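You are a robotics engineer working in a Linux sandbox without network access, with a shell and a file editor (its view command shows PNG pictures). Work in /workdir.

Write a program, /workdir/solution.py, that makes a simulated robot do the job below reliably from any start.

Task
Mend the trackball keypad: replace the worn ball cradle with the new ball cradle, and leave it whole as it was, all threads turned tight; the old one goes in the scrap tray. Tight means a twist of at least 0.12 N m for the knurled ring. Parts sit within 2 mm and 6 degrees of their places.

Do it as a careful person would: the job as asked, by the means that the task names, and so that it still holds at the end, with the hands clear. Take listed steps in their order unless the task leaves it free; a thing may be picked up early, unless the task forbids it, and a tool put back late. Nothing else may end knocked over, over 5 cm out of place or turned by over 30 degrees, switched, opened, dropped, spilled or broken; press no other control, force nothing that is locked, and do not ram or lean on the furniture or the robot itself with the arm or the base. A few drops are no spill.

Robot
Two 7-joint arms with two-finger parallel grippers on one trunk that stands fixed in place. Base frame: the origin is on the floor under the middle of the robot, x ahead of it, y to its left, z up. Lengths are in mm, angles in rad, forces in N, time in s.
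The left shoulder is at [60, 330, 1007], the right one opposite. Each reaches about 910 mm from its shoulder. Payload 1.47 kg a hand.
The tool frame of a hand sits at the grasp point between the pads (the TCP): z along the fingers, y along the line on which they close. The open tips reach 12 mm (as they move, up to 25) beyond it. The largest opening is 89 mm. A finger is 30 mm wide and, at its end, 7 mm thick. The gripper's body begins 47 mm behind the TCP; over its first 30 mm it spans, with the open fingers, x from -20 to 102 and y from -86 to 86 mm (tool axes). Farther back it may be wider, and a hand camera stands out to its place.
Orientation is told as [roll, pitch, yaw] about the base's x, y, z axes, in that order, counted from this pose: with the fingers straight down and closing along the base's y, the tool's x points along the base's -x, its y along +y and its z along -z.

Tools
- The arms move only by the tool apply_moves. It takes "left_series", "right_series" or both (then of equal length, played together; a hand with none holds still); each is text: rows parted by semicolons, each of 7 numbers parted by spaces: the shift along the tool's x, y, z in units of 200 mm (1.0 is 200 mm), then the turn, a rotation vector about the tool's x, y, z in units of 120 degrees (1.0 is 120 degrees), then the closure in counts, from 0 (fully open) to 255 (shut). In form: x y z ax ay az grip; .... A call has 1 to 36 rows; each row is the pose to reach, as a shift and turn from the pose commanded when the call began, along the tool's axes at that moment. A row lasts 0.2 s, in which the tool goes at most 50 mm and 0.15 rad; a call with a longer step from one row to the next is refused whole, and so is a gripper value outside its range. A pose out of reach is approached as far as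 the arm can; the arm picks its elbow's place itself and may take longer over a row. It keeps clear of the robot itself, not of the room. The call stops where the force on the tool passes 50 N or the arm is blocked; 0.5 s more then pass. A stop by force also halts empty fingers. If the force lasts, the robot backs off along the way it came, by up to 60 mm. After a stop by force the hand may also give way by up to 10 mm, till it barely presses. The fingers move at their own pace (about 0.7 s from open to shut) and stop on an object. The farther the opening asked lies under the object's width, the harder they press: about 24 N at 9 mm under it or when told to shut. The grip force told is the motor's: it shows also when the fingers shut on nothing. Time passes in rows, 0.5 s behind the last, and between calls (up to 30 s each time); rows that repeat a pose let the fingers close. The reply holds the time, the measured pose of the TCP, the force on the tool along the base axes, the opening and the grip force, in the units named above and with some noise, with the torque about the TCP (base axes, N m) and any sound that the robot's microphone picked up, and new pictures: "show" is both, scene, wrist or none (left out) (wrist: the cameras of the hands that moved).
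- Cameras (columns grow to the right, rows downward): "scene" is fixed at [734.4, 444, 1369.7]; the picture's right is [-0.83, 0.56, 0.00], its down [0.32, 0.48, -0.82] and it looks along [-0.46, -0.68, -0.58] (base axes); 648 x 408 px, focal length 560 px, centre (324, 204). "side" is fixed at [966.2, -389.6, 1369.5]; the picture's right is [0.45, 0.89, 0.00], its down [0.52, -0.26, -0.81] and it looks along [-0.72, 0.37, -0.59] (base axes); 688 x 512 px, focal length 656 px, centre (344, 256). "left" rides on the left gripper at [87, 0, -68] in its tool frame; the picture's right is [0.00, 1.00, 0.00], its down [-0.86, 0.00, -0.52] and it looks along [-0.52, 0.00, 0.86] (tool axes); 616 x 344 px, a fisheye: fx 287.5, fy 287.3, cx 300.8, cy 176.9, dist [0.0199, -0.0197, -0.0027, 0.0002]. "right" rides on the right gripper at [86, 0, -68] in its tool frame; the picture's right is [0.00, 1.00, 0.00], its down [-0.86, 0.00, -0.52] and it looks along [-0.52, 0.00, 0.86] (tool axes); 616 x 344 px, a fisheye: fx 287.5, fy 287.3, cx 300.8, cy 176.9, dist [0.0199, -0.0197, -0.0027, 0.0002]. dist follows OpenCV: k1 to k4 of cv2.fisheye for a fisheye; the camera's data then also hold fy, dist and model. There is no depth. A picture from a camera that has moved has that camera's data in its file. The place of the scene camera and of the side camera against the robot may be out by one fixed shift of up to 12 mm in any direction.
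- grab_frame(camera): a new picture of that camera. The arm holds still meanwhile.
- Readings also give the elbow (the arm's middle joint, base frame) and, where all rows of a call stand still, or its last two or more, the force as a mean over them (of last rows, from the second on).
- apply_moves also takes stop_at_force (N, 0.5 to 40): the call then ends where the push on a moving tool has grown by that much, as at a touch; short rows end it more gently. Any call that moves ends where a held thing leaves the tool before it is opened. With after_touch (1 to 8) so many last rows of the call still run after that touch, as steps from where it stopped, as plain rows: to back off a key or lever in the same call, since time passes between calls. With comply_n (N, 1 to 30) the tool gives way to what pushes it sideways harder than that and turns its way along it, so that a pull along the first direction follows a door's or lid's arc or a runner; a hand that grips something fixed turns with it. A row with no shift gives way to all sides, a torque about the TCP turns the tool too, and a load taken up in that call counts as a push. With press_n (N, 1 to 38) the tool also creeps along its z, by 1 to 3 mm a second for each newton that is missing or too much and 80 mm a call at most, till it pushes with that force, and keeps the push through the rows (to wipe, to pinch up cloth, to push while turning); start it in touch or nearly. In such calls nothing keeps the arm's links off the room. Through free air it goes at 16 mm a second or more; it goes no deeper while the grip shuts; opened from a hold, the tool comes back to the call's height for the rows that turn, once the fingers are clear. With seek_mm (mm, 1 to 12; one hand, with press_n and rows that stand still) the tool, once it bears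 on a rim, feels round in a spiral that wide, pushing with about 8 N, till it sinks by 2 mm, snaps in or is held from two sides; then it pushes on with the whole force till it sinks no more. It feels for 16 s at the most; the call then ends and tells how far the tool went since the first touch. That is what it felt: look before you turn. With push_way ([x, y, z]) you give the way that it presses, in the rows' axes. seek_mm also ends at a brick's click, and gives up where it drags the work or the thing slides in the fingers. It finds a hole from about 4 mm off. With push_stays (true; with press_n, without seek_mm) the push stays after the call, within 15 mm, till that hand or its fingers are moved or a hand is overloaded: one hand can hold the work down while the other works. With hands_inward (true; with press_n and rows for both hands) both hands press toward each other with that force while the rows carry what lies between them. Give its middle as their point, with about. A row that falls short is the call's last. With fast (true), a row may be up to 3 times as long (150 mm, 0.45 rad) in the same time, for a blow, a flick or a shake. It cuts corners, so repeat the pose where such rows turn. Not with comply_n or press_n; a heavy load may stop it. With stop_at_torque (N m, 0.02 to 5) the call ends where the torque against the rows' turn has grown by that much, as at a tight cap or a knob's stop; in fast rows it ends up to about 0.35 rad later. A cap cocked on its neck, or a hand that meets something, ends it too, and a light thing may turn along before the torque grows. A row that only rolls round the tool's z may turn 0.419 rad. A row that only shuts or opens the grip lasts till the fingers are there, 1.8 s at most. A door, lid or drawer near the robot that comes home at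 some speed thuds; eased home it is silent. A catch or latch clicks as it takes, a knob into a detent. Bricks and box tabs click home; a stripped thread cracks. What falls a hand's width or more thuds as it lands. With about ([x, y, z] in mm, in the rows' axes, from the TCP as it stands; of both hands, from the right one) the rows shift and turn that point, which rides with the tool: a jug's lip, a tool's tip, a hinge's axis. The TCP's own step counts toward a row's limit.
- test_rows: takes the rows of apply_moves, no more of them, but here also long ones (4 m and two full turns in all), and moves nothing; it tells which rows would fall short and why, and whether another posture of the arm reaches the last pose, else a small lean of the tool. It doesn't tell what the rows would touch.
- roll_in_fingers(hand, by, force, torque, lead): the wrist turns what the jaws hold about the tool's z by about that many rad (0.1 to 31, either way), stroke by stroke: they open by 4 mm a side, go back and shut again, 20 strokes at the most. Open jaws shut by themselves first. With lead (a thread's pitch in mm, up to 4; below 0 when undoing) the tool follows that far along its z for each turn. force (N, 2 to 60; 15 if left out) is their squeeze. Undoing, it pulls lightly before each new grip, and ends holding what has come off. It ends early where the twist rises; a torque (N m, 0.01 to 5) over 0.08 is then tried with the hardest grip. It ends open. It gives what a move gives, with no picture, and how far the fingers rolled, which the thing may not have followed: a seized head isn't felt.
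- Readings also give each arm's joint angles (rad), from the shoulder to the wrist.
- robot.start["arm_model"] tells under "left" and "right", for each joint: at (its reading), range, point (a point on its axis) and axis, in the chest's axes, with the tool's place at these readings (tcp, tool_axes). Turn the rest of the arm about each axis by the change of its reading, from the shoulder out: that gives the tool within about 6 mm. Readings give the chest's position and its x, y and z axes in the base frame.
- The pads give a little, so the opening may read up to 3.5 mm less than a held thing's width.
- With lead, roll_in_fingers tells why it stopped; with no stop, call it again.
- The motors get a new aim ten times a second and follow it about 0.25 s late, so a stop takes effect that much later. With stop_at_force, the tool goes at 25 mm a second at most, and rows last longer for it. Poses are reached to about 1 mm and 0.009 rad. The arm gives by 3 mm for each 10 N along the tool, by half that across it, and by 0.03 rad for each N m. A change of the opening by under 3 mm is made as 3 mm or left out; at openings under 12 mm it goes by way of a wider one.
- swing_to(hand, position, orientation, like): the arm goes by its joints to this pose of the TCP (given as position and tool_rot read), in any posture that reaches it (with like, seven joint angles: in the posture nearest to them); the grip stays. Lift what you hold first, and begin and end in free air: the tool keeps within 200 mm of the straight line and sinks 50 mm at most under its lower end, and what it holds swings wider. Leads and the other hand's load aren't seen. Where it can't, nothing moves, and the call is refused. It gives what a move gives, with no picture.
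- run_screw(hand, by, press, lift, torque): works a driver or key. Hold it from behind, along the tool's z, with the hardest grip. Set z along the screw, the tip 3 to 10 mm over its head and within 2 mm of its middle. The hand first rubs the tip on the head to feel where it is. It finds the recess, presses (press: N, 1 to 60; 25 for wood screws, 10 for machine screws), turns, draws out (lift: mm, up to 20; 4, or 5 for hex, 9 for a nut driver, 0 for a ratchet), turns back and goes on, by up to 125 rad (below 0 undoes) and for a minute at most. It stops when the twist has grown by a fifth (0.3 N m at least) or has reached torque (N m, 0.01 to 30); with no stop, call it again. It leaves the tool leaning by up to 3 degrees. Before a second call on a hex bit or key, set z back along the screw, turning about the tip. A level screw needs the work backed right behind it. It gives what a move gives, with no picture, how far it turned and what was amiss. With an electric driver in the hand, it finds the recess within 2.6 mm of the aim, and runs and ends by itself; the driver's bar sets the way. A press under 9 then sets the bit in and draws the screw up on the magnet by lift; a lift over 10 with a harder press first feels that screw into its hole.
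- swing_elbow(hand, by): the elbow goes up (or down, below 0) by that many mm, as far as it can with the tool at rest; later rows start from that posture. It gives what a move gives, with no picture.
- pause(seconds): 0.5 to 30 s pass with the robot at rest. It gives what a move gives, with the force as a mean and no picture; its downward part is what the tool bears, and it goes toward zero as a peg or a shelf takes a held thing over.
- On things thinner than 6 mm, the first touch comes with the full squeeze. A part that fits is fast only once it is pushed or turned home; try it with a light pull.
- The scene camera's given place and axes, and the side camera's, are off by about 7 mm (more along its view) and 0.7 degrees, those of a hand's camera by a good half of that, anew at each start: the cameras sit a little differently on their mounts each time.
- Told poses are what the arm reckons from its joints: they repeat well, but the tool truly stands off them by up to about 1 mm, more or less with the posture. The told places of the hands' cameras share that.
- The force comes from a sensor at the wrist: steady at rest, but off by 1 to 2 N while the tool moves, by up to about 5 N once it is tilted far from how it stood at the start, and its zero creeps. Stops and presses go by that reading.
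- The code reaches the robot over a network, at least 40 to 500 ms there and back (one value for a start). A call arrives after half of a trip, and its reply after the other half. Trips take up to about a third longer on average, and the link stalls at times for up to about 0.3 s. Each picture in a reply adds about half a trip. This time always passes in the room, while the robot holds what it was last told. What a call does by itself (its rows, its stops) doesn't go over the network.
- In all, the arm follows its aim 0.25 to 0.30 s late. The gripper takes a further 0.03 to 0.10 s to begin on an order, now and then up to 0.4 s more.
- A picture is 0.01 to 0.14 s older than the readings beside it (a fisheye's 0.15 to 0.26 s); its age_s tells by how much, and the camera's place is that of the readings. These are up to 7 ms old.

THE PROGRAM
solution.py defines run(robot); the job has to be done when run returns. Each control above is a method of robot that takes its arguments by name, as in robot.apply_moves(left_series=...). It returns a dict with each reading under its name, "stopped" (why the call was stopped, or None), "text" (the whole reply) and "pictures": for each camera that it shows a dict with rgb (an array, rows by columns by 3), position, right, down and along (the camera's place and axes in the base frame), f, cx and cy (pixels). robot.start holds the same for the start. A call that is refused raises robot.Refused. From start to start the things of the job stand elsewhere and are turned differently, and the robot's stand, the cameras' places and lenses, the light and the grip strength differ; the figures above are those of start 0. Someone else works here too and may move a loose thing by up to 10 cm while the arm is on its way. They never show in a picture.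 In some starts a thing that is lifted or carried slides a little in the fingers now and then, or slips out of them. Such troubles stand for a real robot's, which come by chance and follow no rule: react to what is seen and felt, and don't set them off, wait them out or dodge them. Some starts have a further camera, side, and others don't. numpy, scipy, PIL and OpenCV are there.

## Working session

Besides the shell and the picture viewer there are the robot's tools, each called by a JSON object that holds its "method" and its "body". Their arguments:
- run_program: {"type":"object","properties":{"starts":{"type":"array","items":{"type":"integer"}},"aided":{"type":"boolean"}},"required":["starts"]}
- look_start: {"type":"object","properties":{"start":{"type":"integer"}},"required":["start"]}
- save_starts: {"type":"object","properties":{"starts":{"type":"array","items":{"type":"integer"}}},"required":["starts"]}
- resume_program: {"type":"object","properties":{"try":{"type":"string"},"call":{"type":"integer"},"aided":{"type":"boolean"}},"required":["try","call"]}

Start 0 reads:
time: 0.0
left_position: [487.6, 88.8, 1048.0]
left_tool_rot: [0.002, 0.0, 0.0]
left_contact_force: [0.1, -0.1, 0.0]
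left_wrist_torque: [0.01, 0.01, 0.0]
left_gripper_width: 88.9
left_gripper_force: 0.1
left_joint angles: [0.328, 0.04, 0.188, 1.761, -0.009, 1.342, -2.621]
left_elbow: [116.9, 300.0, 1298.0]
right_position: [356.5, -294.8, 1089.9]
right_tool_rot: [0.0, 0.0, 0.0]
right_contact_force: [0.0, -0.1, 0.0]
right_wrist_torque: [0.02, 0.0, 0.0]
right_gripper_width: 88.9
right_gripper_force: 0.1
right_joint angles: [1.271, -0.911, -0.67, 2.189, -0.52, 1.721, -2.409]
right_elbow: [29.9, -536.8, 1219.2]
chest position: [-0.1, 0.1, 1007.1]
chest axes: [[1.0, -0.0002, 0.0], [0.0002, 1.0, 0.0], [0.0, 0.0, 1.0]]
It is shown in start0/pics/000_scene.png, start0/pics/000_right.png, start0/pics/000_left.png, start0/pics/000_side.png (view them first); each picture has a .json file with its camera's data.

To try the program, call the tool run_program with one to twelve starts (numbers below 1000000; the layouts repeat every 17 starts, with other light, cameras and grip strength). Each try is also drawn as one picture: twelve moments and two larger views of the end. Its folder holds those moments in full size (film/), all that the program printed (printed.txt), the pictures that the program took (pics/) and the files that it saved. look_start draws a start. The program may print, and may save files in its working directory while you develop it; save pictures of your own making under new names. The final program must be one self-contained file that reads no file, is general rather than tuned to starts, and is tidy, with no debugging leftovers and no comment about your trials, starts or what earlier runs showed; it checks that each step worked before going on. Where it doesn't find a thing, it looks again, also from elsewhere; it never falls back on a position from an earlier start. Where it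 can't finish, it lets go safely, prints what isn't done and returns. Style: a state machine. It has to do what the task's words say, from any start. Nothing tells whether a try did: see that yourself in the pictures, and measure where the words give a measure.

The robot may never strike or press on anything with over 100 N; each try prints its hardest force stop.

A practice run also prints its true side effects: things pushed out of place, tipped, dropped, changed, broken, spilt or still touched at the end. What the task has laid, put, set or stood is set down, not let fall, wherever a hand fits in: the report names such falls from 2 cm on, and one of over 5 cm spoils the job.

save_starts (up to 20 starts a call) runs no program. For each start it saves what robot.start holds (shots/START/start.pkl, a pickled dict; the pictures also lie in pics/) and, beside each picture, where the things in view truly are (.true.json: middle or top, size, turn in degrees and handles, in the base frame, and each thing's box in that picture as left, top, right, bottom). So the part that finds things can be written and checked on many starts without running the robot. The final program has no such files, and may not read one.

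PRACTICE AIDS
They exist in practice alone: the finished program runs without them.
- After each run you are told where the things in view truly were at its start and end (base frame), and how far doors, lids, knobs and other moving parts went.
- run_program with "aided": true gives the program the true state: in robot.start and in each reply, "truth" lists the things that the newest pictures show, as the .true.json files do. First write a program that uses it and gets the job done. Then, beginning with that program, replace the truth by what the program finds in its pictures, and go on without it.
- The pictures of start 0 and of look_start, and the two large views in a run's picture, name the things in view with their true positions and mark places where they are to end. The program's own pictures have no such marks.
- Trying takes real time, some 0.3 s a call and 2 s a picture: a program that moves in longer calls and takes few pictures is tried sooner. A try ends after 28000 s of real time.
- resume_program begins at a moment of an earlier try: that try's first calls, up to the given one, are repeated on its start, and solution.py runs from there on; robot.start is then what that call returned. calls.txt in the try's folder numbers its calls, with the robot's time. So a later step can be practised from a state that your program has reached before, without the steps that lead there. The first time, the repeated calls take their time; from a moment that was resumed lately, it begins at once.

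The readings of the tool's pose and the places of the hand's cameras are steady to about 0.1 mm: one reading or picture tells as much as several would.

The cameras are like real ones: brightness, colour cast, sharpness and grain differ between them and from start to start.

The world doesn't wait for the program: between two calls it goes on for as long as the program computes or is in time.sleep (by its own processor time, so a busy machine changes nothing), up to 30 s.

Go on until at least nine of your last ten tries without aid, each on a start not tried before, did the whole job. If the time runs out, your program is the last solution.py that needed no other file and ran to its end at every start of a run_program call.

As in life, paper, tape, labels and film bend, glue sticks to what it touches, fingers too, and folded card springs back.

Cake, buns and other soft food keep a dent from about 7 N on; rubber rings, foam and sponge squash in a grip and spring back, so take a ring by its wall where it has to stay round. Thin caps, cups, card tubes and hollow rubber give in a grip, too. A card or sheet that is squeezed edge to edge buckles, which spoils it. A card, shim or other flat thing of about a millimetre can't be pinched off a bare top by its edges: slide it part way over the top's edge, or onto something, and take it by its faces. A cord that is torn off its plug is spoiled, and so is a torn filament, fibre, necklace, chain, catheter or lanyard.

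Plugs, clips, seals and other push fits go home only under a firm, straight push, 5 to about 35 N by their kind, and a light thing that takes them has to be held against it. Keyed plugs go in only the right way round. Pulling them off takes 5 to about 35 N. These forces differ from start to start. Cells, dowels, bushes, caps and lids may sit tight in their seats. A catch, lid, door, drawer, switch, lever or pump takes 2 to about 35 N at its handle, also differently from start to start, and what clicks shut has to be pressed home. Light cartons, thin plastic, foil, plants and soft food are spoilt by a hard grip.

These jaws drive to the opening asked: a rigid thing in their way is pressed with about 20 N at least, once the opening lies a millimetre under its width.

```bash
cd /workdir; ls -laR . | head -50; cat start0/pics/*.json; nproc; free -g; python3 -c "import cv2, scipy, numpy; print(cv2.__version__, scipy.__version__, numpy.__version__)"
```

```text
.:
total 16
drwxr-xr-x  4 agent agent 4096 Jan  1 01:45 .
drwxr-xr-x 22 root  root  4096 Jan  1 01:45 ..
drwxr-xr-x  2 agent agent 4096 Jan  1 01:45 pics
drwxr-xr-x  3 agent agent 4096 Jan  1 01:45 start0

./pics:
total 8
drwxr-xr-x 2 agent agent 4096 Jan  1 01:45 .
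drwxr-xr-x 4 agent agent 4096 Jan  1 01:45 ..

./start0:
total 12
drwxr-xr-x 3 agent agent 4096 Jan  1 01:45 .
drwxr-xr-x 4 agent agent 4096 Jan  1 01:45 ..
drwxr-xr-x 2 agent agent 4096 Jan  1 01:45 pics

./start0/pics:
total 1564
drwxr-xr-x 2 agent agent   4096 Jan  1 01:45 .
drwxr-xr-x 3 agent agent   4096 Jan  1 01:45 ..
-rw-r--r-- 1 agent agent    269 Jan  1  1970 000_left.json
-rw-r--r-- 1 agent agent 339833 Jan  1  1970 000_left.png
-rw-r--r-- 1 agent agent    268 Jan  1  1970 000_right.json
-rw-r--r-- 1 agent agent 299902 Jan  1  1970 000_right.png
-rw-r--r-- 1 agent agent    195 Jan  1  1970 000_scene.json
-rw-r--r-- 1 agent agent 428342 Jan  1  1970 000_scene.png
-rw-r--r-- 1 agent agent    195 Jan  1  1970 000_side.json
-rw-r--r-- 1 agent agent 501488 Jan  1  1970 000_side.png
{"position": [400.0, 89.0, 1116.1], "right": [-0.0017, 1.0, 0.0022], "down": [0.8557, 0.0004, 0.5174], "along": [0.5174, 0.0027, -0.8557], "f": 287.5, "cx": 300.8, "cy": 176.9, "fy": 287.3, "dist": [0.0199, -0.0197, -0.0027, 0.0002], "model": "fisheye", "age_s": 0.201}{"position": [270.6, -293.8, 1157.8], "right": [-0.0004, 1.0, 0.0006], "down": [0.8553, 0.0, 0.5181], "along": [0.5181, 0.0007, -0.8553], "f": 287.5, "cx": 300.8, "cy": 176.9, "fy": 287.3, "dist": [0.0199, -0.0197, -0.0027, 0.0002], "model": "fisheye", "age_s": 0.213}{"position": [734.4, 444.0, 1369.7], "right": [-0.8297, 0.5583, 0.0], "down": [0.3212, 0.4773, -0.818], "along": [-0.4566, -0.6786, -0.5753], "f": 560.5, "cx": 324.0, "cy": 204.0, "age_s": 0.112}{"position": [966.2, -389.6, 1369.5], "right": [0.4511, 0.8925, 0.0], "down": [0.5232, -0.2645, -0.8101], "along": [-0.723, 0.3655, -0.5862], "f": 655.5, "cx": 344.0, "cy": 256.0, "age_s": 0.123}2
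               total        used        free      shared  buff/cache   available
Mem:               3           0           3           0           0           3
Swap:              0           0           0
4.12.0 1.16.1 2.3.5
```

View /workdir/start0/pics/000_scene.png

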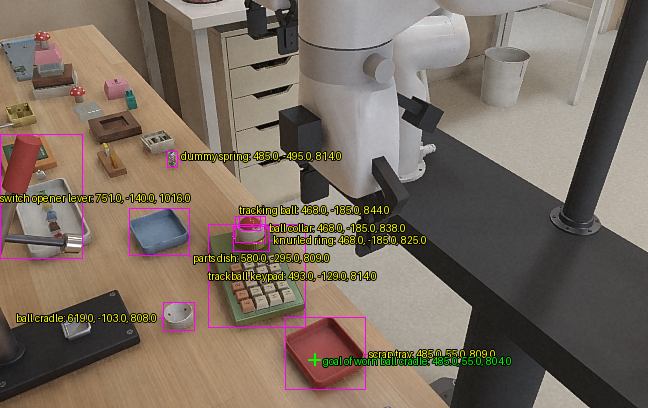

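View /workdir/start0/pics/000_side.png

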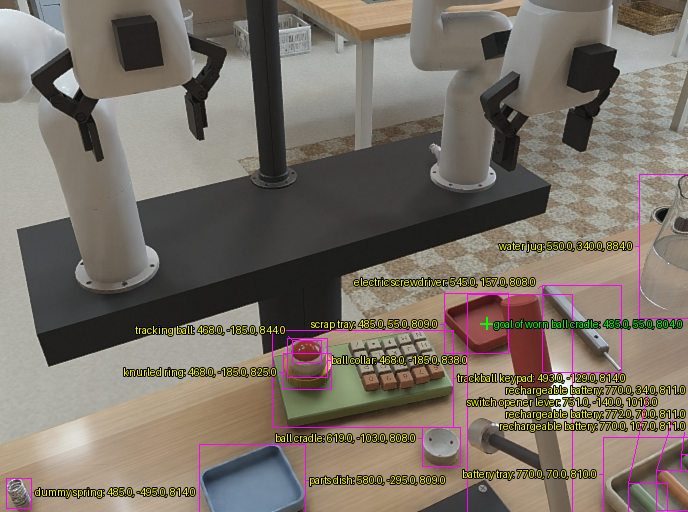

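View /workdir/start0/pics/000_left.png

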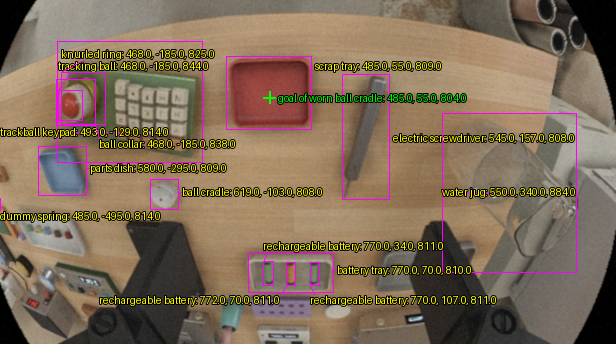

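View /workdir/start0/pics/000_right.png

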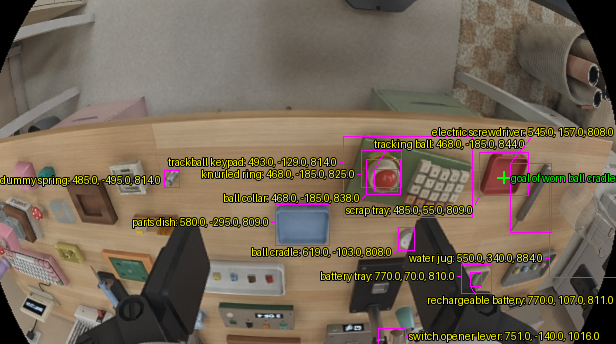

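{"method": "save_starts", "body": {"starts": [0,1,2,3,4,5,6,7,8,9,10,11,12,13,14,15,16]}}

```text
shots/0: start.pkl, pics/000_scene.true.json, pics/000_right.true.json, pics/000_left.true.json, pics/000_side.true.json
shots/1: start.pkl, pics/000_scene.true.json, pics/000_right.true.json, pics/000_left.true.json, pics/000_side.true.json
shots/2: start.pkl, pics/000_scene.true.json, pics/000_right.true.json, pics/000_left.true.json, pics/000_side.true.json
shots/3: start.pkl, pics/000_scene.true.json, pics/000_right.true.json, pics/000_left.true.json, pics/000_side.true.json
shots/4: start.pkl, pics/000_scene.true.json, pics/000_right.true.json, pics/000_left.true.json, pics/000_side.true.json
shots/5: start.pkl, pics/000_scene.true.json, pics/000_right.true.json, pics/000_left.true.json, pics/000_side.true.json
shots/6: start.pkl, pics/000_scene.true.json, pics/000_right.true.json, pics/000_left.true.json, pics/000_side.true.json
shots/7: start.pkl, pics/000_scene.true.json, pics/000_right.true.json, pics/000_left.true.json, pics/000_side.true.json
shots/8: start.pkl, pics/000_scene.true.json, pics/000_right.true.json, pics/000_left.true.json, pics/000_side.true.json
shots/9: start.pkl, pics/000_scene.true.json, pics/000_right.true.json, pics/000_left.true.json, pics/000_side.true.json
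shots/10: start.pkl, pics/000_scene.true.json, pics/000_right.true.json, pics/000_left.true.json, pics/000_side.true.json
shots/11: start.pkl, pics/000_scene.true.json, pics/000_right.true.json, pics/000_left.true.json, pics/000_side.true.json
shots/12: start.pkl, pics/000_scene.true.json, pics/000_right.true.json, pics/000_left.true.json, pics/000_side.true.json
shots/13: start.pkl, pics/000_scene.true.json, pics/000_right.true.json, pics/000_left.true.json, pics/000_side.true.json
shots/14: start.pkl, pics/000_scene.true.json, pics/000_right.true.json, pics/000_left.true.json, pics/000_side.true.json
shots/15: start.pkl, pics/000_scene.true.json, pics/000_right.true.json, pics/000_left.true.json, pics/000_side.true.json
shots/16: start.pkl, pics/000_scene.true.json, pics/000_right.true.json, pics/000_left.true.json, pics/000_side.true.json
```

```bash
cd /workdir; ls -R shots/0; cat shots/0/pics/000_right.true.json; echo; python3 -c "
import pickle
d=pickle.load(open('shots/0/start.pkl','rb'))
for k,v in d.items():
    if k=='pictures':
        for c,p in v.items(): print(c,{a:(b if a!='rgb' else b.shape) for a,b in p.items()})
    else: print(k,v)
"
```

```text
shots/0:
pics
start.pkl

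shots/0/pics:
000_left.json
000_left.png
000_left.true.json
000_right.json
000_right.png
000_right.true.json
000_scene.json
000_scene.png
000_scene.true.json
000_side.json
000_side.png
000_side.true.json
{"time_s": 0.0, "things": [{"name": "trackball keypad", "centre": [493.0, -129.0, 814.0], "size": [190.0, 100.0, 28.0], "yaw": -102.0, "tilt": 0, "foot_top_z": [800.0, 828.0], "box": [343, 136, 472, 217]}, {"name": "ball cradle", "centre": [619.0, -103.0, 808.0], "size": [38.0, 38.0, 16.0], "yaw": -157.0, "tilt": 0, "foot_top_z": [800.0, 816.0], "box": [398, 227, 414, 250]}, {"name": "tracking ball", "centre": [468.0, -185.0, 844.0], "size": [34.0, 34.0, 34.0], "yaw": -102.0, "tilt": 0, "foot_top_z": [827.0, 861.0], "box": [374, 169, 397, 191]}, {"name": "ball collar", "centre": [468.0, -185.0, 838.0], "size": [46.0, 46.0, 25.0], "yaw": -102.0, "tilt": 0, "foot_top_z": [826.0, 851.0], "box": [366, 159, 400, 194]}, {"name": "knurled ring", "centre": [468.0, -185.0, 825.0], "size": [55.0, 55.0, 14.0], "yaw": -102.0, "tilt": 0, "foot_top_z": [818.0, 832.0], "box": [361, 150, 401, 187]}, {"name": "scrap tray inside", "top": [485.0, 55.0, 804.0], "size": [74.0, 64.0], "yaw": -90.0}, {"name": "scrap tray", "centre": [485.0, 55.0, 809.0], "size": [85.0, 75.0, 18.0], "yaw": -90.0, "tilt": 0, "foot_top_z": [800.0, 818.0], "box": [479, 152, 528, 195]}, {"name": "electric screwdriver", "centre": [545.0, 157.0, 808.0], "size": [160.0, 17.0, 17.0], "yaw": -10.0, "tilt": 0, "foot_top_z": [800.0, 817.0], "box": [510, 163, 551, 232]}, {"name": "water jug", "centre": [550.0, 340.0, 884.0], "size": [140.0, 95.0, 168.0], "yaw": 90.0, "tilt": 0, "foot_top_z": [800.0, 968.0], "handles": [[550.0, 404.0, 907.0]], "box": [549, 180, 623, 277]}, {"name": "switch opener lever", "centre": [751.0, -140.0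, 1016.0], "handles": [[735.0, -140.0, 1067.0]], "moves": "turns", "axis": [0.0, 1.0, 0.0], "pivot": [820.0, -140.0, 920.0], "now": 60.0, "shut_open": [60.0, 0.0], "box": [378, 328, 405, 347]}, {"name": "parts dish", "centre": [580.0, -295.0, 809.0], "size": [85.0, 75.0, 18.0], "yaw": -90.0, "tilt": 0, "foot_top_z": [800.0, 818.0], "box": [275, 204, 329, 245]}, {"name": "dummy spring", "centre": [485.0, -495.0, 814.0], "size": [15.0, 14.0, 28.0], "yaw": -90.0, "tilt": 0, "foot_top_z": [800.0, 828.0], "box": [164, 170, 179, 187]}, {"name": "rechargeable battery", "centre": [770.0, 107.0, 811.0], "size": [14.0, 50.0, 14.0], "yaw": -90.0, "tilt": 15, "foot_top_z": [802.0, 819.0], "box": [470, 272, 481, 286]}, {"name": "rechargeable battery", "centre": [772.0, 70.0, 811.0], "size": [14.0, 50.0, 14.0], "yaw": -91.0, "tilt": 15, "foot_top_z": [802.0, 819.0]}, {"name": "battery tray", "centre": [770.0, 70.0, 810.0], "size": [130.0, 80.0, 20.0], "yaw": -90.0, "tilt": 0, "foot_top_z": [800.0, 820.0], "box": [461, 264, 491, 293]}, {"name": "rechargeable battery", "centre": [770.0, 34.0, 811.0], "size": [14.0, 50.0, 14.0], "yaw": -90.0, "tilt": 15, "foot_top_z": [802.0, 819.0]}]}
stopped None
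text time: 0.0
left_position: [487.6, 88.8, 1048.0]
left_tool_rot: [0.002, 0.0, 0.0]
left_contact_force: [0.1, -0.1, 0.0]
left_wrist_torque: [0.01, 0.01, 0.0]
left_gripper_width: 88.9
left_gripper_force: 0.1
left_joint angles: [0.328, 0.04, 0.188, 1.761, -0.009, 1.342, -2.621]
left_elbow: [116.9, 300.0, 1298.0]
right_position: [356.5, -294.8, 1089.9]
right_tool_rot: [0.0, 0.0, 0.0]
right_contact_force: [0.0, -0.1, 0.0]
right_wrist_torque: [0.02, 0.0, 0.0]
right_gripper_width: 88.9
right_gripper_force: 0.1
right_joint angles: [1.271, -0.911, -0.67, 2.189, -0.52, 1.721, -2.409]
right_elbow: [29.9, -536.8, 1219.2]
chest position: [-0.1, 0.1, 1007.1]
chest axes: [[1.0, -0.0002, 0.0], [0.0002, 1.0, 0.0], [0.0, 0.0, 1.0]]
time 0.0
left_position [487.6, 88.8, 1048.0]
left_tool_rot [0.002, 0.0, 0.0]
left_contact_force [0.1, -0.1, 0.0]
left_wrist_torque [0.01, 0.01, 0.0]
left_gripper_width 88.9
left_gripper_force 0.1
left_joint angles [0.328, 0.04, 0.188, 1.761, -0.009, 1.342, -2.621]
left_elbow [116.9, 300.0, 1298.0]
right_position [356.5, -294.8, 1089.9]
right_tool_rot [0.0, 0.0, 0.0]
right_contact_force [0.0, -0.1, 0.0]
right_wrist_torque [0.02, 0.0, 0.0]
right_gripper_width 88.9
right_gripper_force 0.1
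right_joint angles [1.271, -0.911, -0.67, 2.189, -0.52, 1.721, -2.409]
right_elbow [29.9, -536.8, 1219.2]
chest position [-0.1, 0.1, 1007.1]
chest axes [[1.0, -0.0002, 0.0], [0.0002, 1.0, 0.0], [0.0, 0.0, 1.0]]
scene {'position': array([ 734.4,  444. , 1369.7]), 'right': array([-0.8297,  0.5583,  0.    ]), 'down': array([ 0.3212,  0.4773, -0.818 ]), 'along': array([-0.4566, -0.6786, -0.5753]), 'f': 560.5, 'cx': 324.0, 'cy': 204.0, 'age_s': 0.112, 'rgb': (408, 648, 3)}
right {'position': array([ 270.6, -293.8, 1157.8]), 'right': array([-4.e-04,  1.e+00,  6.e-04]), 'down': array([0.8553, 0.    , 0.5181]), 'along': array([ 5.181e-01,  7.000e-04, -8.553e-01]), 'f': 287.5, 'cx': 300.8, 'cy': 176.9, 'fy': 287.3, 'dist': array([ 0.0199, -0.0197, -0.0027,  0.0002]), 'model': 'fisheye', 'age_s': 0.213, 'rgb': (344, 616, 3)}
left {'position': array([ 400. ,   89. , 1116.1]), 'right': array([-0.0017,  1.    ,  0.0022]), 'down': array([8.557e-01, 4.000e-04, 5.174e-01]), 'along': array([ 0.5174,  0.0027, -0.8557]), 'f': 287.5, 'cx': 300.8, 'cy': 176.9, 'fy': 287.3, 'dist': array([ 0.0199, -0.0197, -0.0027,  0.0002]), 'model': 'fisheye', 'age_s': 0.201, 'rgb': (344, 616, 3)}
side {'position': array([ 966.2, -389.6, 1369.5]), 'right': array([0.4511, 0.8925, 0.    ]), 'down': array([ 0.5232, -0.2645, -0.8101]), 'along': array([-0.723 ,  0.3655, -0.5862]), 'f': 655.5, 'cx': 344.0, 'cy': 256.0, 'age_s': 0.123, 'rgb': (512, 688, 3)}
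arm_model {'left': {'at': [0.32882, 0.03997, 0.18902, 1.76156, -0.00873, 1.34216, -2.62114], 'range': [[-3.05433, 3.05433], [-2.02458, 2.05949], [-3.05433, 3.05433], [-0.05236, 3.15905], [-3.05433, 3.05433], [-1.65806, 3.10669], [-3.05433, 3.05433]], 'point': [[60.0, 330.0, 0.0], [60.0, 330.0, 0.0], [71.1, 326.2, 292.8], [116.7, 300.2, 290.7], [421.8, 126.5, 288.0], [421.8, 126.5, 288.0], [487.7, 88.9, 190.9]], 'axis': [[0.0, 0.0, -1.0], [0.3229, 0.9464, 0.0], [-0.0378, 0.0129, -0.9992], [0.4948, 0.869, -0.0075], [-0.8453, 0.4832, 0.2281], [0.4965, 0.868, 0.001], [0.0008, -0.0016, 1.0]], 'slides': [False, False, False, False, False, False, False], 'tcp': [487.6, 89.1, 41.1], 'tool_axes': [[-1.0, -0.0009, 0.0008], [-0.0009, 1.0, 0.0016], [-0.0008, 0.0016, -1.0]]}, 'right': {'at': [1.2699, -0.91089, -0.67056, 2.18917, -0.51924, 1.72055, -2.4089], 'range': [[-3.05433, 3.05433], [-2.02458, 2.05949], [-3.05433, 3.05433], [-0.05236, 3.15905], [-3.05433, 3.05433], [-1.65806, 3.10669], [-3.05433, 3.05433]], 'point': [[60.0, -330.0, 0.0], [60.0, -330.0, 0.0], [-8.6, -551.1, 179.6], [30.0, -536.7, 212.1], [300.1, -345.5, 329.7], [300.1, -345.5, 329.7], [356.6, -294.7, 232.7]], 'axis': [[0.0, 0.0, 1.0], [-0.9551, 0.2964, 0.0], [-0.2341, -0.7545, 0.6131], [-0.6354, 0.596, 0.4909], [0.7353, 0.6611, 0.149], [-0.6686, 0.7436, 0.0002], [-0.0002, 0.0001, -1.0]], 'slides': [False, False, False, False, False, False, False], 'tcp': [356.6, -294.7, 82.9], 'tool_axes': [[-1.0, 0.0003, 0.0002], [0.0003, 1.0, 0.0001], [-0.0002, 0.0001, -1.0]]}}
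```

```bash
cd /workdir; cat > summ.py <<'E'
import json,glob,pickle,sys
for s in map(int,sys.argv[1:]):
    th={}
    for f in glob.glob(f'shots/{s}/pics/*.true.json'):
        for t in json.load(open(f))['things']:
            th.setdefault(t['name'],t).setdefault('cams',[])
            th[t['name']]['cams'].append(f.split('_')[-1][:2])
    d=pickle.load(open(f'shots/{s}/start.pkl','rb'))
    print('==',s,list(d['pictures']),d['left_position'],d['left_tool_rot'],d['right_position'],d['right_tool_rot'],d['chest position'], d['pictures']['scene']['position'])
    for n,t in th.items():
        print('   ',n,t.get('centre',t.get('top')),t.get('size'),t.get('yaw'),''.join(sorted(set(t['cams']))))
E
python3 summ.py $(seq 0 16)
```

```text
== 0 ['scene', 'right', 'left', 'side'] [487.6, 88.8, 1048.0] [0.002, 0.0, 0.0] [356.5, -294.8, 1089.9] [0.0, 0.0, 0.0] [-0.1, 0.1, 1007.1] [ 734.4  444.  1369.7]
    trackball keypad [493.0, -129.0, 814.0] [190.0, 100.0, 28.0] -102.0 leriscsi
    ball cradle [619.0, -103.0, 808.0] [38.0, 38.0, 16.0] -157.0 leriscsi
    tracking ball [468.0, -185.0, 844.0] [34.0, 34.0, 34.0] -102.0 leriscsi
    ball collar [468.0, -185.0, 838.0] [46.0, 46.0, 25.0] -102.0 leriscsi
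    knurled ring [468.0, -185.0, 825.0] [55.0, 55.0, 14.0] -102.0 leriscsi
    scrap tray inside [485.0, 55.0, 804.0] [74.0, 64.0] -90.0 leriscsi
    scrap tray [485.0, 55.0, 809.0] [85.0, 75.0, 18.0] -90.0 leriscsi
    electric screwdriver [545.0, 157.0, 808.0] [160.0, 17.0, 17.0] -10.0 leriscsi
    water jug [550.0, 340.0, 884.0] [140.0, 95.0, 168.0] 90.0 leriscsi
    switch opener lever [751.0, -140.0, 1016.0] None None leriscsi
    parts dish [580.0, -295.0, 809.0] [85.0, 75.0, 18.0] -90.0 leriscsi
    dummy spring [485.0, -495.0, 814.0] [15.0, 14.0, 28.0] -90.0 leriscsi
    rechargeable battery [770.0, 107.0, 811.0] [14.0, 50.0, 14.0] -90.0 leriscsi
    battery tray [770.0, 70.0, 810.0] [130.0, 80.0, 20.0] -90.0 leriscsi
== 1 ['scene', 'right', 'left', 'side'] [384.5, 75.1, 1058.8] [-0.002, 0.0, 0.0] [398.1, -235.4, 1110.0] [0.0, -0.002, 0.0] [0.2, -0.1, 1006.9] [ 882.4 -653.3 1816.1]
    trackball keypad [585.0, -13.0, 814.0] [190.0, 100.0, 28.0] -74.0 leriscsi
    ball cradle [450.0, -310.0, 808.0] [38.0, 38.0, 16.0] 62.0 leriscsi
    tracking ball [590.0, -74.0, 844.0] [34.0, 34.0, 34.0] -74.0 leriscsi
    ball collar [590.0, -74.0, 838.0] [46.0, 46.0, 25.0] -74.0 leriscsi
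    knurled ring [590.0, -74.0, 825.0] [55.0, 55.0, 14.0] -74.0 leriscsi
    scrap tray inside [444.0, 30.0, 804.0] [74.0, 64.0] 88.0 leriscsi
    scrap tray [444.0, 30.0, 809.0] [85.0, 75.0, 18.0] 88.0 leriscsi
    electric screwdriver [545.0, 257.0, 808.0] [160.0, 17.0, 17.0] -10.0 leriscsi
    dummy spring [485.0, -395.0, 814.0] [15.0, 14.0, 28.0] -90.0 leriscsi
    parts dish [580.0, -195.0, 809.0] [85.0, 75.0, 18.0] -90.0 leriscsi
    switch opener lever [751.0, -40.0, 1016.0] None None leriscsi
    giant switch housing [485.0, -475.0, 812.0] [55.0, 55.0, 24.0] -87.0 leriscsi
    contact leaf [585.0, -431.0, 819.0] [26.0, 5.0, 30.0] -90.0 leriscsi
    slotted holder [585.0, -455.0, 806.0] [90.0, 32.0, 13.0] -90.0 leriscsi
    light module [585.0, -481.0, 819.0] [18.0, 7.0, 30.0] -90.0 leriscsi
    water jug [550.0, 440.0, 884.0] [140.0, 95.0, 168.0] 90.0 leriscsi
== 2 ['scene', 'right', 'left', 'side'] [370.3, 127.4, 1097.1] [0.0, 0.0, 0.0] [369.9, -128.4, 1132.9] [0.0, 0.0, 0.0] [0.1, 0.2, 1007.1] [ 862.8   94.2 1522.5]
    trackball keypad [515.0, 32.0, 814.0] [190.0, 100.0, 28.0] -107.0 leriscsi
    ball cradle [415.0, -167.0, 808.0] [38.0, 38.0, 16.0] 87.0 leriscsi
    tracking ball [486.0, -22.0, 844.0] [34.0, 34.0, 34.0] -107.0 leriscsi
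    ball collar [486.0, -22.0, 838.0] [46.0, 46.0, 25.0] -107.0 leriscsi
    knurled ring [486.0, -22.0, 825.0] [55.0, 55.0, 14.0] -107.0 leriscsi
    scrap tray inside [435.0, 205.0, 804.0] [74.0, 64.0] -90.0 leriscsi
    scrap tray [435.0, 205.0, 809.0] [85.0, 75.0, 18.0] -90.0 leriscsi
    electric screwdriver [495.0, 307.0, 808.0] [160.0, 17.0, 17.0] -10.0 leriscsi
    switch opener lever [701.0, 10.0, 1016.0] None None leriscsi
    parts dish [530.0, -145.0, 809.0] [85.0, 75.0, 18.0] -90.0 leriscsi
    dummy spring [435.0, -345.0, 814.0] [15.0, 14.0, 28.0] -90.0 leriscsi
    contact leaf [535.0, -381.0, 819.0] [26.0, 5.0, 30.0] -90.0 leriscsi
    water jug [500.0, 490.0, 884.0] [140.0, 95.0, 168.0] 90.0 leriscsi
    giant switch housing [435.0, -425.0, 812.0] [55.0, 55.0, 24.0] -87.0 leriscsi
    keyboard switch [670.0, -209.0, 812.0] [15.0, 15.0, 16.0] -84.0 leriscsi
== 3 ['scene', 'right', 'left', 'side'] [374.4, 115.1, 1071.9] [0.0, 0.0, 0.0] [325.7, -217.0, 1137.0] [0.0, -0.002, 0.002] [-0.0, 0.0, 1007.1] [ 704.9  444.3 1559. ]
    trackball keypad [643.0, -25.0, 814.0] [190.0, 100.0, 28.0] -91.0 leriscsi
    ball cradle [683.0, -288.0, 808.0] [38.0, 38.0, 16.0] 39.0 leriscsi
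    tracking ball [630.0, -85.0, 844.0] [34.0, 34.0, 34.0] -91.0 leriscsi
    ball collar [630.0, -85.0, 838.0] [46.0, 46.0, 25.0] -91.0 leriscsi
    knurled ring [630.0, -85.0, 825.0] [55.0, 55.0, 14.0] -91.0 leriscsi
    scrap tray inside [585.0, 155.0, 804.0] [74.0, 64.0] -90.0 leriscsi
    scrap tray [585.0, 155.0, 809.0] [85.0, 75.0, 18.0] -90.0 leriscsi
    electric screwdriver [645.0, 257.0, 808.0] [160.0, 17.0, 17.0] -10.0 leriscsi
== 4 ['scene', 'right', 'left', 'side'] [377.6, 103.2, 1082.4] [0.0, 0.0, 0.0] [390.4, -247.5, 1111.4] [0.0, 0.0, 0.0] [-0.1, 0.0, 1007.0] [ 889.1  347.3 1371.2]
    trackball keypad [603.0, -53.0, 814.0] [190.0, 100.0, 28.0] -85.0 leriscsi
    ball cradle [503.0, -145.0, 808.0] [38.0, 38.0, 16.0] 13.0 leriscsi
    tracking ball [597.0, -114.0, 844.0] [34.0, 34.0, 34.0] -85.0 leriscsi
    ball collar [597.0, -114.0, 838.0] [46.0, 46.0, 25.0] -85.0 leriscsi
    knurled ring [597.0, -114.0, 825.0] [55.0, 55.0, 14.0] -85.0 leriscsi
    scrap tray inside [535.0, 105.0, 804.0] [74.0, 64.0] -90.0 leriscsi
    scrap tray [535.0, 105.0, 809.0] [85.0, 75.0, 18.0] -90.0 leriscsi
    electric screwdriver [595.0, 207.0, 808.0] [160.0, 17.0, 17.0] -10.0 leriscsi
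    dummy spring [535.0, -445.0, 814.0] [15.0, 14.0, 28.0] -90.0 leriscsi
    parts dish [630.0, -245.0, 809.0] [85.0, 75.0, 18.0] -90.0 leriscsi
    water jug [600.0, 390.0, 884.0] [140.0, 95.0, 168.0] 90.0 leriscsi
    giant switch housing [535.0, -525.0, 812.0] [55.0, 55.0, 24.0] -87.0 leriscsi
    contact leaf [635.0, -481.0, 819.0] [26.0, 5.0, 30.0] -90.0 leriscsi
== 5 ['scene', 'right', 'left', 'side'] [317.4, 43.0, 1151.9] [0.0, 0.0, 0.0] [403.5, -227.9, 1063.0] [0.002, -0.001, 0.002] [-0.1, -0.1, 1007.0] [ 914.   334.5 1335.1]
    trackball keypad [542.0, -71.0, 814.0] [190.0, 100.0, 28.0] -100.0 leriscsi
    ball cradle [485.0, -234.0, 808.0] [38.0, 38.0, 16.0] 36.0 leriscsi
    tracking ball [520.0, -127.0, 844.0] [34.0, 34.0, 34.0] -100.0 leriscsi
    ball collar [520.0, -127.0, 838.0] [46.0, 46.0, 25.0] -100.0 leriscsi
    knurled ring [520.0, -127.0, 825.0] [55.0, 55.0, 14.0] -100.0 leriscsi
    scrap tray inside [485.0, 105.0, 804.0] [74.0, 64.0] -90.0 leriscsi
    parts dish [580.0, -245.0, 809.0] [85.0, 75.0, 18.0] -90.0 leriscsi
    dummy spring [485.0, -445.0, 814.0] [15.0, 14.0, 28.0] -90.0 leriscsi
    switch opener lever [751.0, -90.0, 1016.0] None None leriscsi
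    scrap tray [485.0, 105.0, 809.0] [85.0, 75.0, 18.0] -90.0 leriscsi
    contact leaf [585.0, -481.0, 819.0] [26.0, 5.0, 30.0] -90.0 leriscsi
    giant switch housing [485.0, -525.0, 812.0] [55.0, 55.0, 24.0] -87.0 leriscsi
    keyboard switch [720.0, -309.0, 812.0] [15.0, 15.0, 16.0] -84.0 leriscsi
    slotted holder [585.0, -505.0, 806.0] [90.0, 32.0, 13.0] -90.0 leriscsi
    light module [585.0, -531.0, 819.0] [18.0, 7.0, 30.0] -90.0 leriscsi
== 6 ['scene', 'right', 'left', 'side'] [397.8, 236.9, 1068.1] [0.0, -0.001, 0.002] [425.8, -180.8, 1082.5] [0.0, 0.0, 0.0] [-0.0, -0.1, 1006.8] [ 657.  -456.2 1508.1]
    trackball keypad [582.0, 71.0, 814.0] [190.0, 100.0, 28.0] -85.0 leriscsi
    ball cradle [580.0, -172.0, 808.0] [38.0, 38.0, 16.0] -165.0 leriscsi
    tracking ball [576.0, 10.0, 844.0] [34.0, 34.0, 34.0] -85.0 leriscsi
    ball collar [576.0, 10.0, 838.0] [46.0, 46.0, 25.0] -85.0 leriscsi
    knurled ring [576.0, 10.0, 825.0] [55.0, 55.0, 14.0] -85.0 leriscsi
    scrap tray inside [585.0, 255.0, 804.0] [74.0, 64.0] -90.0 leriscsi
    scrap tray [585.0, 255.0, 809.0] [85.0, 75.0, 18.0] -90.0 leriscsi
    dummy spring [585.0, -295.0, 814.0] [15.0, 14.0, 28.0] -90.0 leriscsi
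    electric screwdriver [645.0, 357.0, 808.0] [160.0, 17.0, 17.0] -10.0 leriscsi
    giant switch housing [585.0, -375.0, 812.0] [55.0, 55.0, 24.0] -87.0 leriscsi
    parts dish [680.0, -95.0, 809.0] [85.0, 75.0, 18.0] -90.0 leriscsi
    contact leaf [685.0, -331.0, 819.0] [26.0, 5.0, 30.0] -90.0 leriscsi
    slotted holder [685.0, -355.0, 806.0] [90.0, 32.0, 13.0] -90.0 leriscsi
    light module [685.0, -381.0, 819.0] [18.0, 7.0, 30.0] -90.0 leriscsi
    water jug [650.0, 540.0, 884.0] [140.0, 95.0, 168.0] 90.0 leriscsi
== 7 ['scene', 'right', 'left', 'side'] [343.1, 189.2, 1121.1] [0.0, 0.0, 0.0] [377.0, -105.4, 1112.7] [0.0, 0.0, -0.002] [0.1, -0.1, 1007.1] [ 389.2  600.5 1480.9]
    trackball keypad [508.0, 66.0, 814.0] [190.0, 100.0, 28.0] -85.0 leriscsi
    ball cradle [479.0, -117.0, 808.0] [38.0, 38.0, 16.0] -33.0 leriscsi
    tracking ball [501.0, 5.0, 844.0] [34.0, 34.0, 34.0] -85.0 leriscsi
    ball collar [501.0, 5.0, 838.0] [46.0, 46.0, 25.0] -85.0 leriscsi
    knurled ring [501.0, 5.0, 825.0] [55.0, 55.0, 14.0] -85.0 leriscsi
    scrap tray inside [485.0, 255.0, 804.0] [74.0, 64.0] -90.0 leriscsi
    scrap tray [485.0, 255.0, 809.0] [85.0, 75.0, 18.0] -90.0 leriscsi
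    parts dish [580.0, -95.0, 809.0] [85.0, 75.0, 18.0] -90.0 leriscsi
    dummy spring [485.0, -295.0, 814.0] [15.0, 14.0, 28.0] -90.0 leriscsi
    electric screwdriver [545.0, 357.0, 808.0] [160.0, 17.0, 17.0] -10.0 leriscsi
    giant switch housing [485.0, -375.0, 812.0] [55.0, 55.0, 24.0] -87.0 leriscsi
    switch opener lever [751.0, 60.0, 1016.0] None None leriscsi
    contact leaf [585.0, -331.0, 819.0] [26.0, 5.0, 30.0] -90.0 leriscsi
    slotted holder [585.0, -355.0, 806.0] [90.0, 32.0, 13.0] -90.0 leriscsi
== 8 ['scene', 'right', 'left', 'side'] [389.0, 44.5, 1080.1] [0.0, 0.0, 0.0] [372.7, -274.3, 1083.5] [0.0, 0.0, 0.0] [0.1, 0.0, 1007.1] [ 780.9 -151.  1547.4]
    trackball keypad [472.0, -57.0, 814.0] [190.0, 100.0, 28.0] -97.0 leriscsi
    ball cradle [403.0, -260.0, 808.0] [38.0, 38.0, 16.0] 22.0 leriscsi
    tracking ball [453.0, -115.0, 844.0] [34.0, 34.0, 34.0] -97.0 leriscsi
    ball collar [453.0, -115.0, 838.0] [46.0, 46.0, 25.0] -97.0 leriscsi
    knurled ring [453.0, -115.0, 825.0] [55.0, 55.0, 14.0] -97.0 leriscsi
    scrap tray inside [435.0, 105.0, 804.0] [74.0, 64.0] -90.0 leriscsi
    scrap tray [435.0, 105.0, 809.0] [85.0, 75.0, 18.0] -90.0 leriscsi
    parts dish [530.0, -245.0, 809.0] [85.0, 75.0, 18.0] -90.0 leriscsi
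    dummy spring [435.0, -445.0, 814.0] [15.0, 14.0, 28.0] -90.0 leriscsi
    electric screwdriver [495.0, 207.0, 808.0] [160.0, 17.0, 17.0] -10.0 leriscsi
    switch opener lever [701.0, -90.0, 1016.0] None None leriscsi
    contact leaf [535.0, -481.0, 819.0] [26.0, 5.0, 30.0] -90.0 leriscsi
    giant switch housing [435.0, -525.0, 812.0] [55.0, 55.0, 24.0] -87.0 leriscsi
    slotted holder [535.0, -505.0, 806.0] [90.0, 32.0, 13.0] -90.0 leriscsi
    light module [535.0, -531.0, 819.0] [18.0, 7.0, 30.0] -90.0 leriscsi
    keyboard switch [670.0, -309.0, 812.0] [15.0, 15.0, 16.0] -84.0 leriscsi
== 9 ['scene', 'right', 'left', 'side'] [377.6, 267.2, 1100.4] [0.0, 0.0, 0.0] [377.6, -102.8, 1123.8] [0.0, 0.0, 0.0] [-0.0, -0.1, 1007.0] [ 432.8 -514.6 1354.7]
    trackball keypad [549.0, 80.0, 814.0] [190.0, 100.0, 28.0] -95.0 leriscsi
    ball cradle [436.0, 25.0, 808.0] [38.0, 38.0, 16.0] 98.0 leriscsi
    tracking ball [532.0, 22.0, 844.0] [34.0, 34.0, 34.0] -95.0 leriscsi
    ball collar [532.0, 22.0, 838.0] [46.0, 46.0, 25.0] -95.0 leriscsi
    knurled ring [532.0, 22.0, 825.0] [55.0, 55.0, 14.0] -95.0 leriscsi
    scrap tray inside [435.0, 255.0, 804.0] [74.0, 64.0] -90.0 leriscsi
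    scrap tray [435.0, 255.0, 809.0] [85.0, 75.0, 18.0] -90.0 leriscsi
    electric screwdriver [495.0, 357.0, 808.0] [160.0, 17.0, 17.0] -10.0 leriscsi
    parts dish [530.0, -95.0, 809.0] [85.0, 75.0, 18.0] -90.0 leriscsi
    dummy spring [435.0, -295.0, 814.0] [15.0, 14.0, 28.0] -90.0 leriscsi
    water jug [500.0, 540.0, 884.0] [140.0, 95.0, 168.0] 90.0 leriscsi
    switch opener lever [701.0, 60.0, 1016.0] None None leriscsi
    contact leaf [535.0, -331.0, 819.0] [26.0, 5.0, 30.0] -90.0 leriscsi
    giant switch housing [435.0, -375.0, 812.0] [55.0, 55.0, 24.0] -87.0 leriscsi
    keyboard switch [670.0, -159.0, 812.0] [15.0, 15.0, 16.0] -84.0 leriscsi
    slotted holder [535.0, -355.0, 806.0] [90.0, 32.0, 13.0] -90.0 leriscsi
== 10 ['scene', 'right', 'left', 'side'] [409.9, 214.4, 1060.2] [0.0, 0.0, 0.0] [370.6, -125.5, 1095.6] [0.0, 0.002, 0.0] [-0.1, 0.0, 1007.1] [ 876.7  342.5 1399.3]
    trackball keypad [502.0, 42.0, 814.0] [190.0, 100.0, 28.0] -67.0 leriscsi
    ball cradle [435.0, -131.0, 808.0] [38.0, 38.0, 16.0] 167.0 leriscsi
    tracking ball [514.0, -18.0, 844.0] [34.0, 34.0, 34.0] -67.0 leriscsi
    ball collar [514.0, -18.0, 838.0] [46.0, 46.0, 25.0] -67.0 leriscsi
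    knurled ring [514.0, -18.0, 825.0] [55.0, 55.0, 14.0] -67.0 leriscsi
    scrap tray inside [435.0, 205.0, 804.0] [74.0, 64.0] -90.0 leriscsi
    scrap tray [435.0, 205.0, 809.0] [85.0, 75.0, 18.0] -90.0 leriscsi
    electric screwdriver [495.0, 307.0, 808.0] [160.0, 17.0, 17.0] -10.0 leriscsi
    parts dish [530.0, -145.0, 809.0] [85.0, 75.0, 18.0] -90.0 leriscsi
    water jug [500.0, 490.0, 884.0] [140.0, 95.0, 168.0] 90.0 leriscsi
    switch opener lever [701.0, 10.0, 1016.0] None None leriscsi
    dummy spring [435.0, -345.0, 814.0] [15.0, 14.0, 28.0] -90.0 leriscsi
    rechargeable battery [720.0, 184.0, 811.0] [14.0, 50.0, 14.0] -90.0 leriscsi
    battery tray [720.0, 220.0, 810.0] [130.0, 80.0, 20.0] -90.0 leriscsi
== 11 ['scene', 'right', 'left', 'side'] [374.6, 113.0, 1073.1] [0.0, 0.0, 0.0] [401.6, -231.1, 1053.1] [-0.001, 0.002, -0.002] [-0.1, -0.2, 1007.1] [ 748.3 -526.3 1434.9]
    trackball keypad [610.0, -31.0, 814.0] [190.0, 100.0, 28.0] -67.0 leriscsi
    ball cradle [510.0, -223.0, 808.0] [38.0, 38.0, 16.0] 147.0 leriscsi
    tracking ball [622.0, -91.0, 844.0] [34.0, 34.0, 34.0] -67.0 leriscsi
    ball collar [622.0, -91.0, 838.0] [46.0, 46.0, 25.0] -67.0 leriscsi
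    knurled ring [622.0, -91.0, 825.0] [55.0, 55.0, 14.0] -67.0 leriscsi
    scrap tray inside [535.0, 155.0, 804.0] [74.0, 64.0] -90.0 leriscsi
    scrap tray [535.0, 155.0, 809.0] [85.0, 75.0, 18.0] -90.0 leriscsi
    dummy spring [535.0, -395.0, 814.0] [15.0, 14.0, 28.0] -90.0 leriscsi
    parts dish [630.0, -195.0, 809.0] [85.0, 75.0, 18.0] -90.0 leriscsi
    electric screwdriver [595.0, 257.0, 808.0] [160.0, 17.0, 17.0] -10.0 leriscsi
    giant switch housing [535.0, -475.0, 812.0] [55.0, 55.0, 24.0] -87.0 leriscsi
    contact leaf [635.0, -431.0, 819.0] [26.0, 5.0, 30.0] -90.0 leriscsi
    slotted holder [635.0, -455.0, 806.0] [90.0, 32.0, 13.0] -90.0 leriscsi
    light module [635.0, -481.0, 819.0] [18.0, 7.0, 30.0] -90.0 leriscsi
    water jug [600.0, 440.0, 884.0] [140.0, 95.0, 168.0] 90.0 leriscsi
    keyboard switch [770.0, -259.0, 812.0] [15.0, 15.0, 16.0] -84.0 leriscsi
== 12 ['scene', 'right', 'left', 'side'] [358.6, 158.4, 1135.0] [-0.001, 0.0, 0.002] [377.7, -105.1, 1096.9] [0.0, -0.002, 0.0] [0.1, 0.1, 1006.9] [ 711.9 -469.9 1323.9]
    trackball keypad [532.0, 43.0, 814.0] [190.0, 100.0, 28.0] -86.0 leriscsi
    ball cradle [417.0, 56.0, 808.0] [38.0, 38.0, 16.0] 164.0 leriscsi
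    tracking ball [524.0, -18.0, 844.0] [34.0, 34.0, 34.0] -86.0 leriscsi
    ball collar [524.0, -18.0, 838.0] [46.0, 46.0, 25.0] -86.0 leriscsi
    knurled ring [524.0, -18.0, 825.0] [55.0, 55.0, 14.0] -86.0 leriscsi
    scrap tray inside [485.0, 205.0, 804.0] [74.0, 64.0] -90.0 leriscsi
    scrap tray [485.0, 205.0, 809.0] [85.0, 75.0, 18.0] -90.0 leriscsi
    parts dish [580.0, -145.0, 809.0] [85.0, 75.0, 18.0] -90.0 leriscsi
    dummy spring [485.0, -345.0, 814.0] [15.0, 14.0, 28.0] -90.0 leriscsi
    electric screwdriver [545.0, 307.0, 808.0] [160.0, 17.0, 17.0] -10.0 leriscsi
    switch opener lever [751.0, 10.0, 1016.0] None None leriscsi
    contact leaf [585.0, -381.0, 819.0] [26.0, 5.0, 30.0] -90.0 leriscsi
    giant switch housing [485.0, -425.0, 812.0] [55.0, 55.0, 24.0] -87.0 leriscsi
== 13 ['scene', 'right', 'left', 'side'] [383.9, 76.0, 1071.3] [0.002, 0.0, -0.002] [427.3, -320.3, 1057.2] [0.0, 0.0, 0.002] [-0.1, 0.1, 1007.1] [ 895.1 -580.4 1850.9]
    trackball keypad [580.0, -59.0, 814.0] [190.0, 100.0, 28.0] -89.0 leriscsi
    ball cradle [603.0, -215.0, 808.0] [38.0, 38.0, 16.0] -175.0 leriscsi
    tracking ball [570.0, -120.0, 844.0] [34.0, 34.0, 34.0] -89.0 leriscsi
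    ball collar [570.0, -120.0, 838.0] [46.0, 46.0, 25.0] -89.0 leriscsi
    knurled ring [570.0, -120.0, 825.0] [55.0, 55.0, 14.0] -89.0 leriscsi
    scrap tray inside [585.0, 105.0, 804.0] [74.0, 64.0] -90.0 leriscsi
    dummy spring [585.0, -445.0, 814.0] [15.0, 14.0, 28.0] -90.0 leriscsi
    scrap tray [585.0, 105.0, 809.0] [85.0, 75.0, 18.0] -90.0 leriscsi
    giant switch housing [585.0, -525.0, 812.0] [55.0, 55.0, 24.0] -87.0 leriscsi
    parts dish [680.0, -245.0, 809.0] [85.0, 75.0, 18.0] -90.0 leriscsi
    electric screwdriver [645.0, 207.0, 808.0] [160.0, 17.0, 17.0] -10.0 leriscsi
    contact leaf [685.0, -481.0, 819.0] [26.0, 5.0, 30.0] -90.0 leriscsi
    slotted holder [685.0, -505.0, 806.0] [90.0, 32.0, 13.0] -90.0 leriscsi
    light module [685.0, -531.0, 819.0] [18.0, 7.0, 30.0] -90.0 leriscsi
== 14 ['scene', 'right', 'left', 'side'] [361.4, 151.5, 1135.1] [-0.002, -0.002, -0.002] [375.1, -112.3, 1118.4] [0.0, 0.0, 0.0] [0.0, -0.1, 1006.9] [ 989.1 -372.6 1316.4]
    trackball keypad [696.0, 68.0, 814.0] [190.0, 100.0, 28.0] -88.0 leriscsi
    ball cradle [599.0, -18.0, 808.0] [38.0, 38.0, 16.0] -90.0 leriscsi
    tracking ball [686.0, 8.0, 844.0] [34.0, 34.0, 34.0] -88.0 leriscsi
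    ball collar [686.0, 8.0, 838.0] [46.0, 46.0, 25.0] -88.0 leriscsi
    knurled ring [686.0, 8.0, 825.0] [55.0, 55.0, 14.0] -88.0 leriscsi
    scrap tray inside [585.0, 205.0, 804.0] [74.0, 64.0] -90.0 leriscsi
    scrap tray [585.0, 205.0, 809.0] [85.0, 75.0, 18.0] -90.0 leriscsi
    dummy spring [585.0, -345.0, 814.0] [15.0, 14.0, 28.0] -90.0 leriscsi
    parts dish [680.0, -145.0, 809.0] [85.0, 75.0, 18.0] -90.0 leriscsi
== 15 ['scene', 'right', 'left', 'side'] [348.3, 179.4, 1138.1] [0.0, 0.0, 0.0] [378.1, -100.4, 1116.7] [-0.002, 0.002, 0.0] [0.0, 0.1, 1007.1] [ 781.6  530.5 1490.4]
    trackball keypad [677.0, 95.0, 814.0] [190.0, 100.0, 28.0] -81.0 leriscsi
    ball cradle [601.0, -138.0, 808.0] [38.0, 38.0, 16.0] -58.0 leriscsi
    tracking ball [675.0, 34.0, 844.0] [34.0, 34.0, 34.0] -81.0 leriscsi
    ball collar [675.0, 34.0, 838.0] [46.0, 46.0, 25.0] -81.0 leriscsi
    knurled ring [675.0, 34.0, 825.0] [55.0, 55.0, 14.0] -81.0 leriscsi
    scrap tray inside [585.0, 255.0, 804.0] [74.0, 64.0] -90.0 leriscsi
    scrap tray [585.0, 255.0, 809.0] [85.0, 75.0, 18.0] -90.0 leriscsi
    dummy spring [585.0, -295.0, 814.0] [15.0, 14.0, 28.0] -90.0 leriscsi
    parts dish [680.0, -95.0, 809.0] [85.0, 75.0, 18.0] -90.0 leriscsi
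== 16 ['scene', 'right', 'left', 'side'] [473.9, 127.5, 1052.9] [0.0, 0.0, 0.0] [417.3, -200.1, 1047.7] [-0.002, 0.0, 0.0] [0.1, 0.1, 1007.1] [ 879.6  138.7 1455.4]
    trackball keypad [495.0, -31.0, 814.0] [190.0, 100.0, 28.0] -95.0 leriscsi
    ball cradle [443.0, -173.0, 808.0] [38.0, 38.0, 16.0] -43.0 leriscsi
    tracking ball [478.0, -90.0, 844.0] [34.0, 34.0, 34.0] -95.0 leriscsi
    ball collar [478.0, -90.0, 838.0] [46.0, 46.0, 25.0] -95.0 leriscsi
    knurled ring [478.0, -90.0, 825.0] [55.0, 55.0, 14.0] -95.0 leriscsi
    scrap tray inside [485.0, 155.0, 804.0] [74.0, 64.0] -90.0 leriscsi
    scrap tray [485.0, 155.0, 809.0] [85.0, 75.0, 18.0] -90.0 leriscsi
    electric screwdriver [545.0, 257.0, 808.0] [160.0, 17.0, 17.0] -10.0 leriscsi
    parts dish [580.0, -195.0, 809.0] [85.0, 75.0, 18.0] -90.0 leriscsi
    dummy spring [485.0, -395.0, 814.0] [15.0, 14.0, 28.0] -90.0 leriscsi
    switch opener lever [751.0, -40.0, 1016.0] None None leriscsi
    water jug [550.0, 440.0, 884.0] [140.0, 95.0, 168.0] 90.0 leriscsi
    contact leaf [585.0, -431.0, 819.0] [26.0, 5.0, 30.0] -90.0 leriscsi
    giant switch housing [485.0, -475.0, 812.0] [55.0, 55.0, 24.0] -87.0 leriscsi
    rechargeable battery [770.0, 134.0, 811.0] [14.0, 50.0, 14.0] -90.0 leriscsi
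```

```bash
cd /workdir; cat > mont.py <<'E'
import sys,cv2,numpy as np
def mont(ims,cols,w=None):
    H=max(i.shape[0] for i in ims);W=max(i.shape[1] for i in ims)
    rows=(len(ims)+cols-1)//cols
    o=np.zeros((rows*H,cols*W,3),np.uint8)
    for k,i in enumerate(ims):
        if i.ndim==2: i=cv2.cvtColor(i,cv2.COLOR_GRAY2BGR)
        o[k//cols*H:k//cols*H+i.shape[0],k%cols*W:k%cols*W+i.shape[1]]=i
    return o
if __name__=='__main__':
    out=sys.argv[1];cols=int(sys.argv[2]);sc=float(sys.argv[3])
    ims=[]
    for f in sys.argv[4:]:
        i=cv2.resize(cv2.imread(f),None,fx=sc,fy=sc,interpolation=cv2.INTER_AREA if sc<1 else cv2.INTER_CUBIC)
        cv2.putText(i,f[-34:],(3,12),0,.4,(0,255,255),1);ims.append(i)
    cv2.imwrite(out,mont(ims,cols))
E
mkdir -p v; python3 mont.py v/a.png 3 1 $(for s in 1 2 3 4 5 6 7 8 9; do echo shots/$s/pics/000_right.png; done); python3 mont.py v/b.png 3 1 $(for s in 1 2 3 4 5 6 7 8 9; do echo shots/$s/pics/000_scene.png; done)
```

```text
(no output)
```

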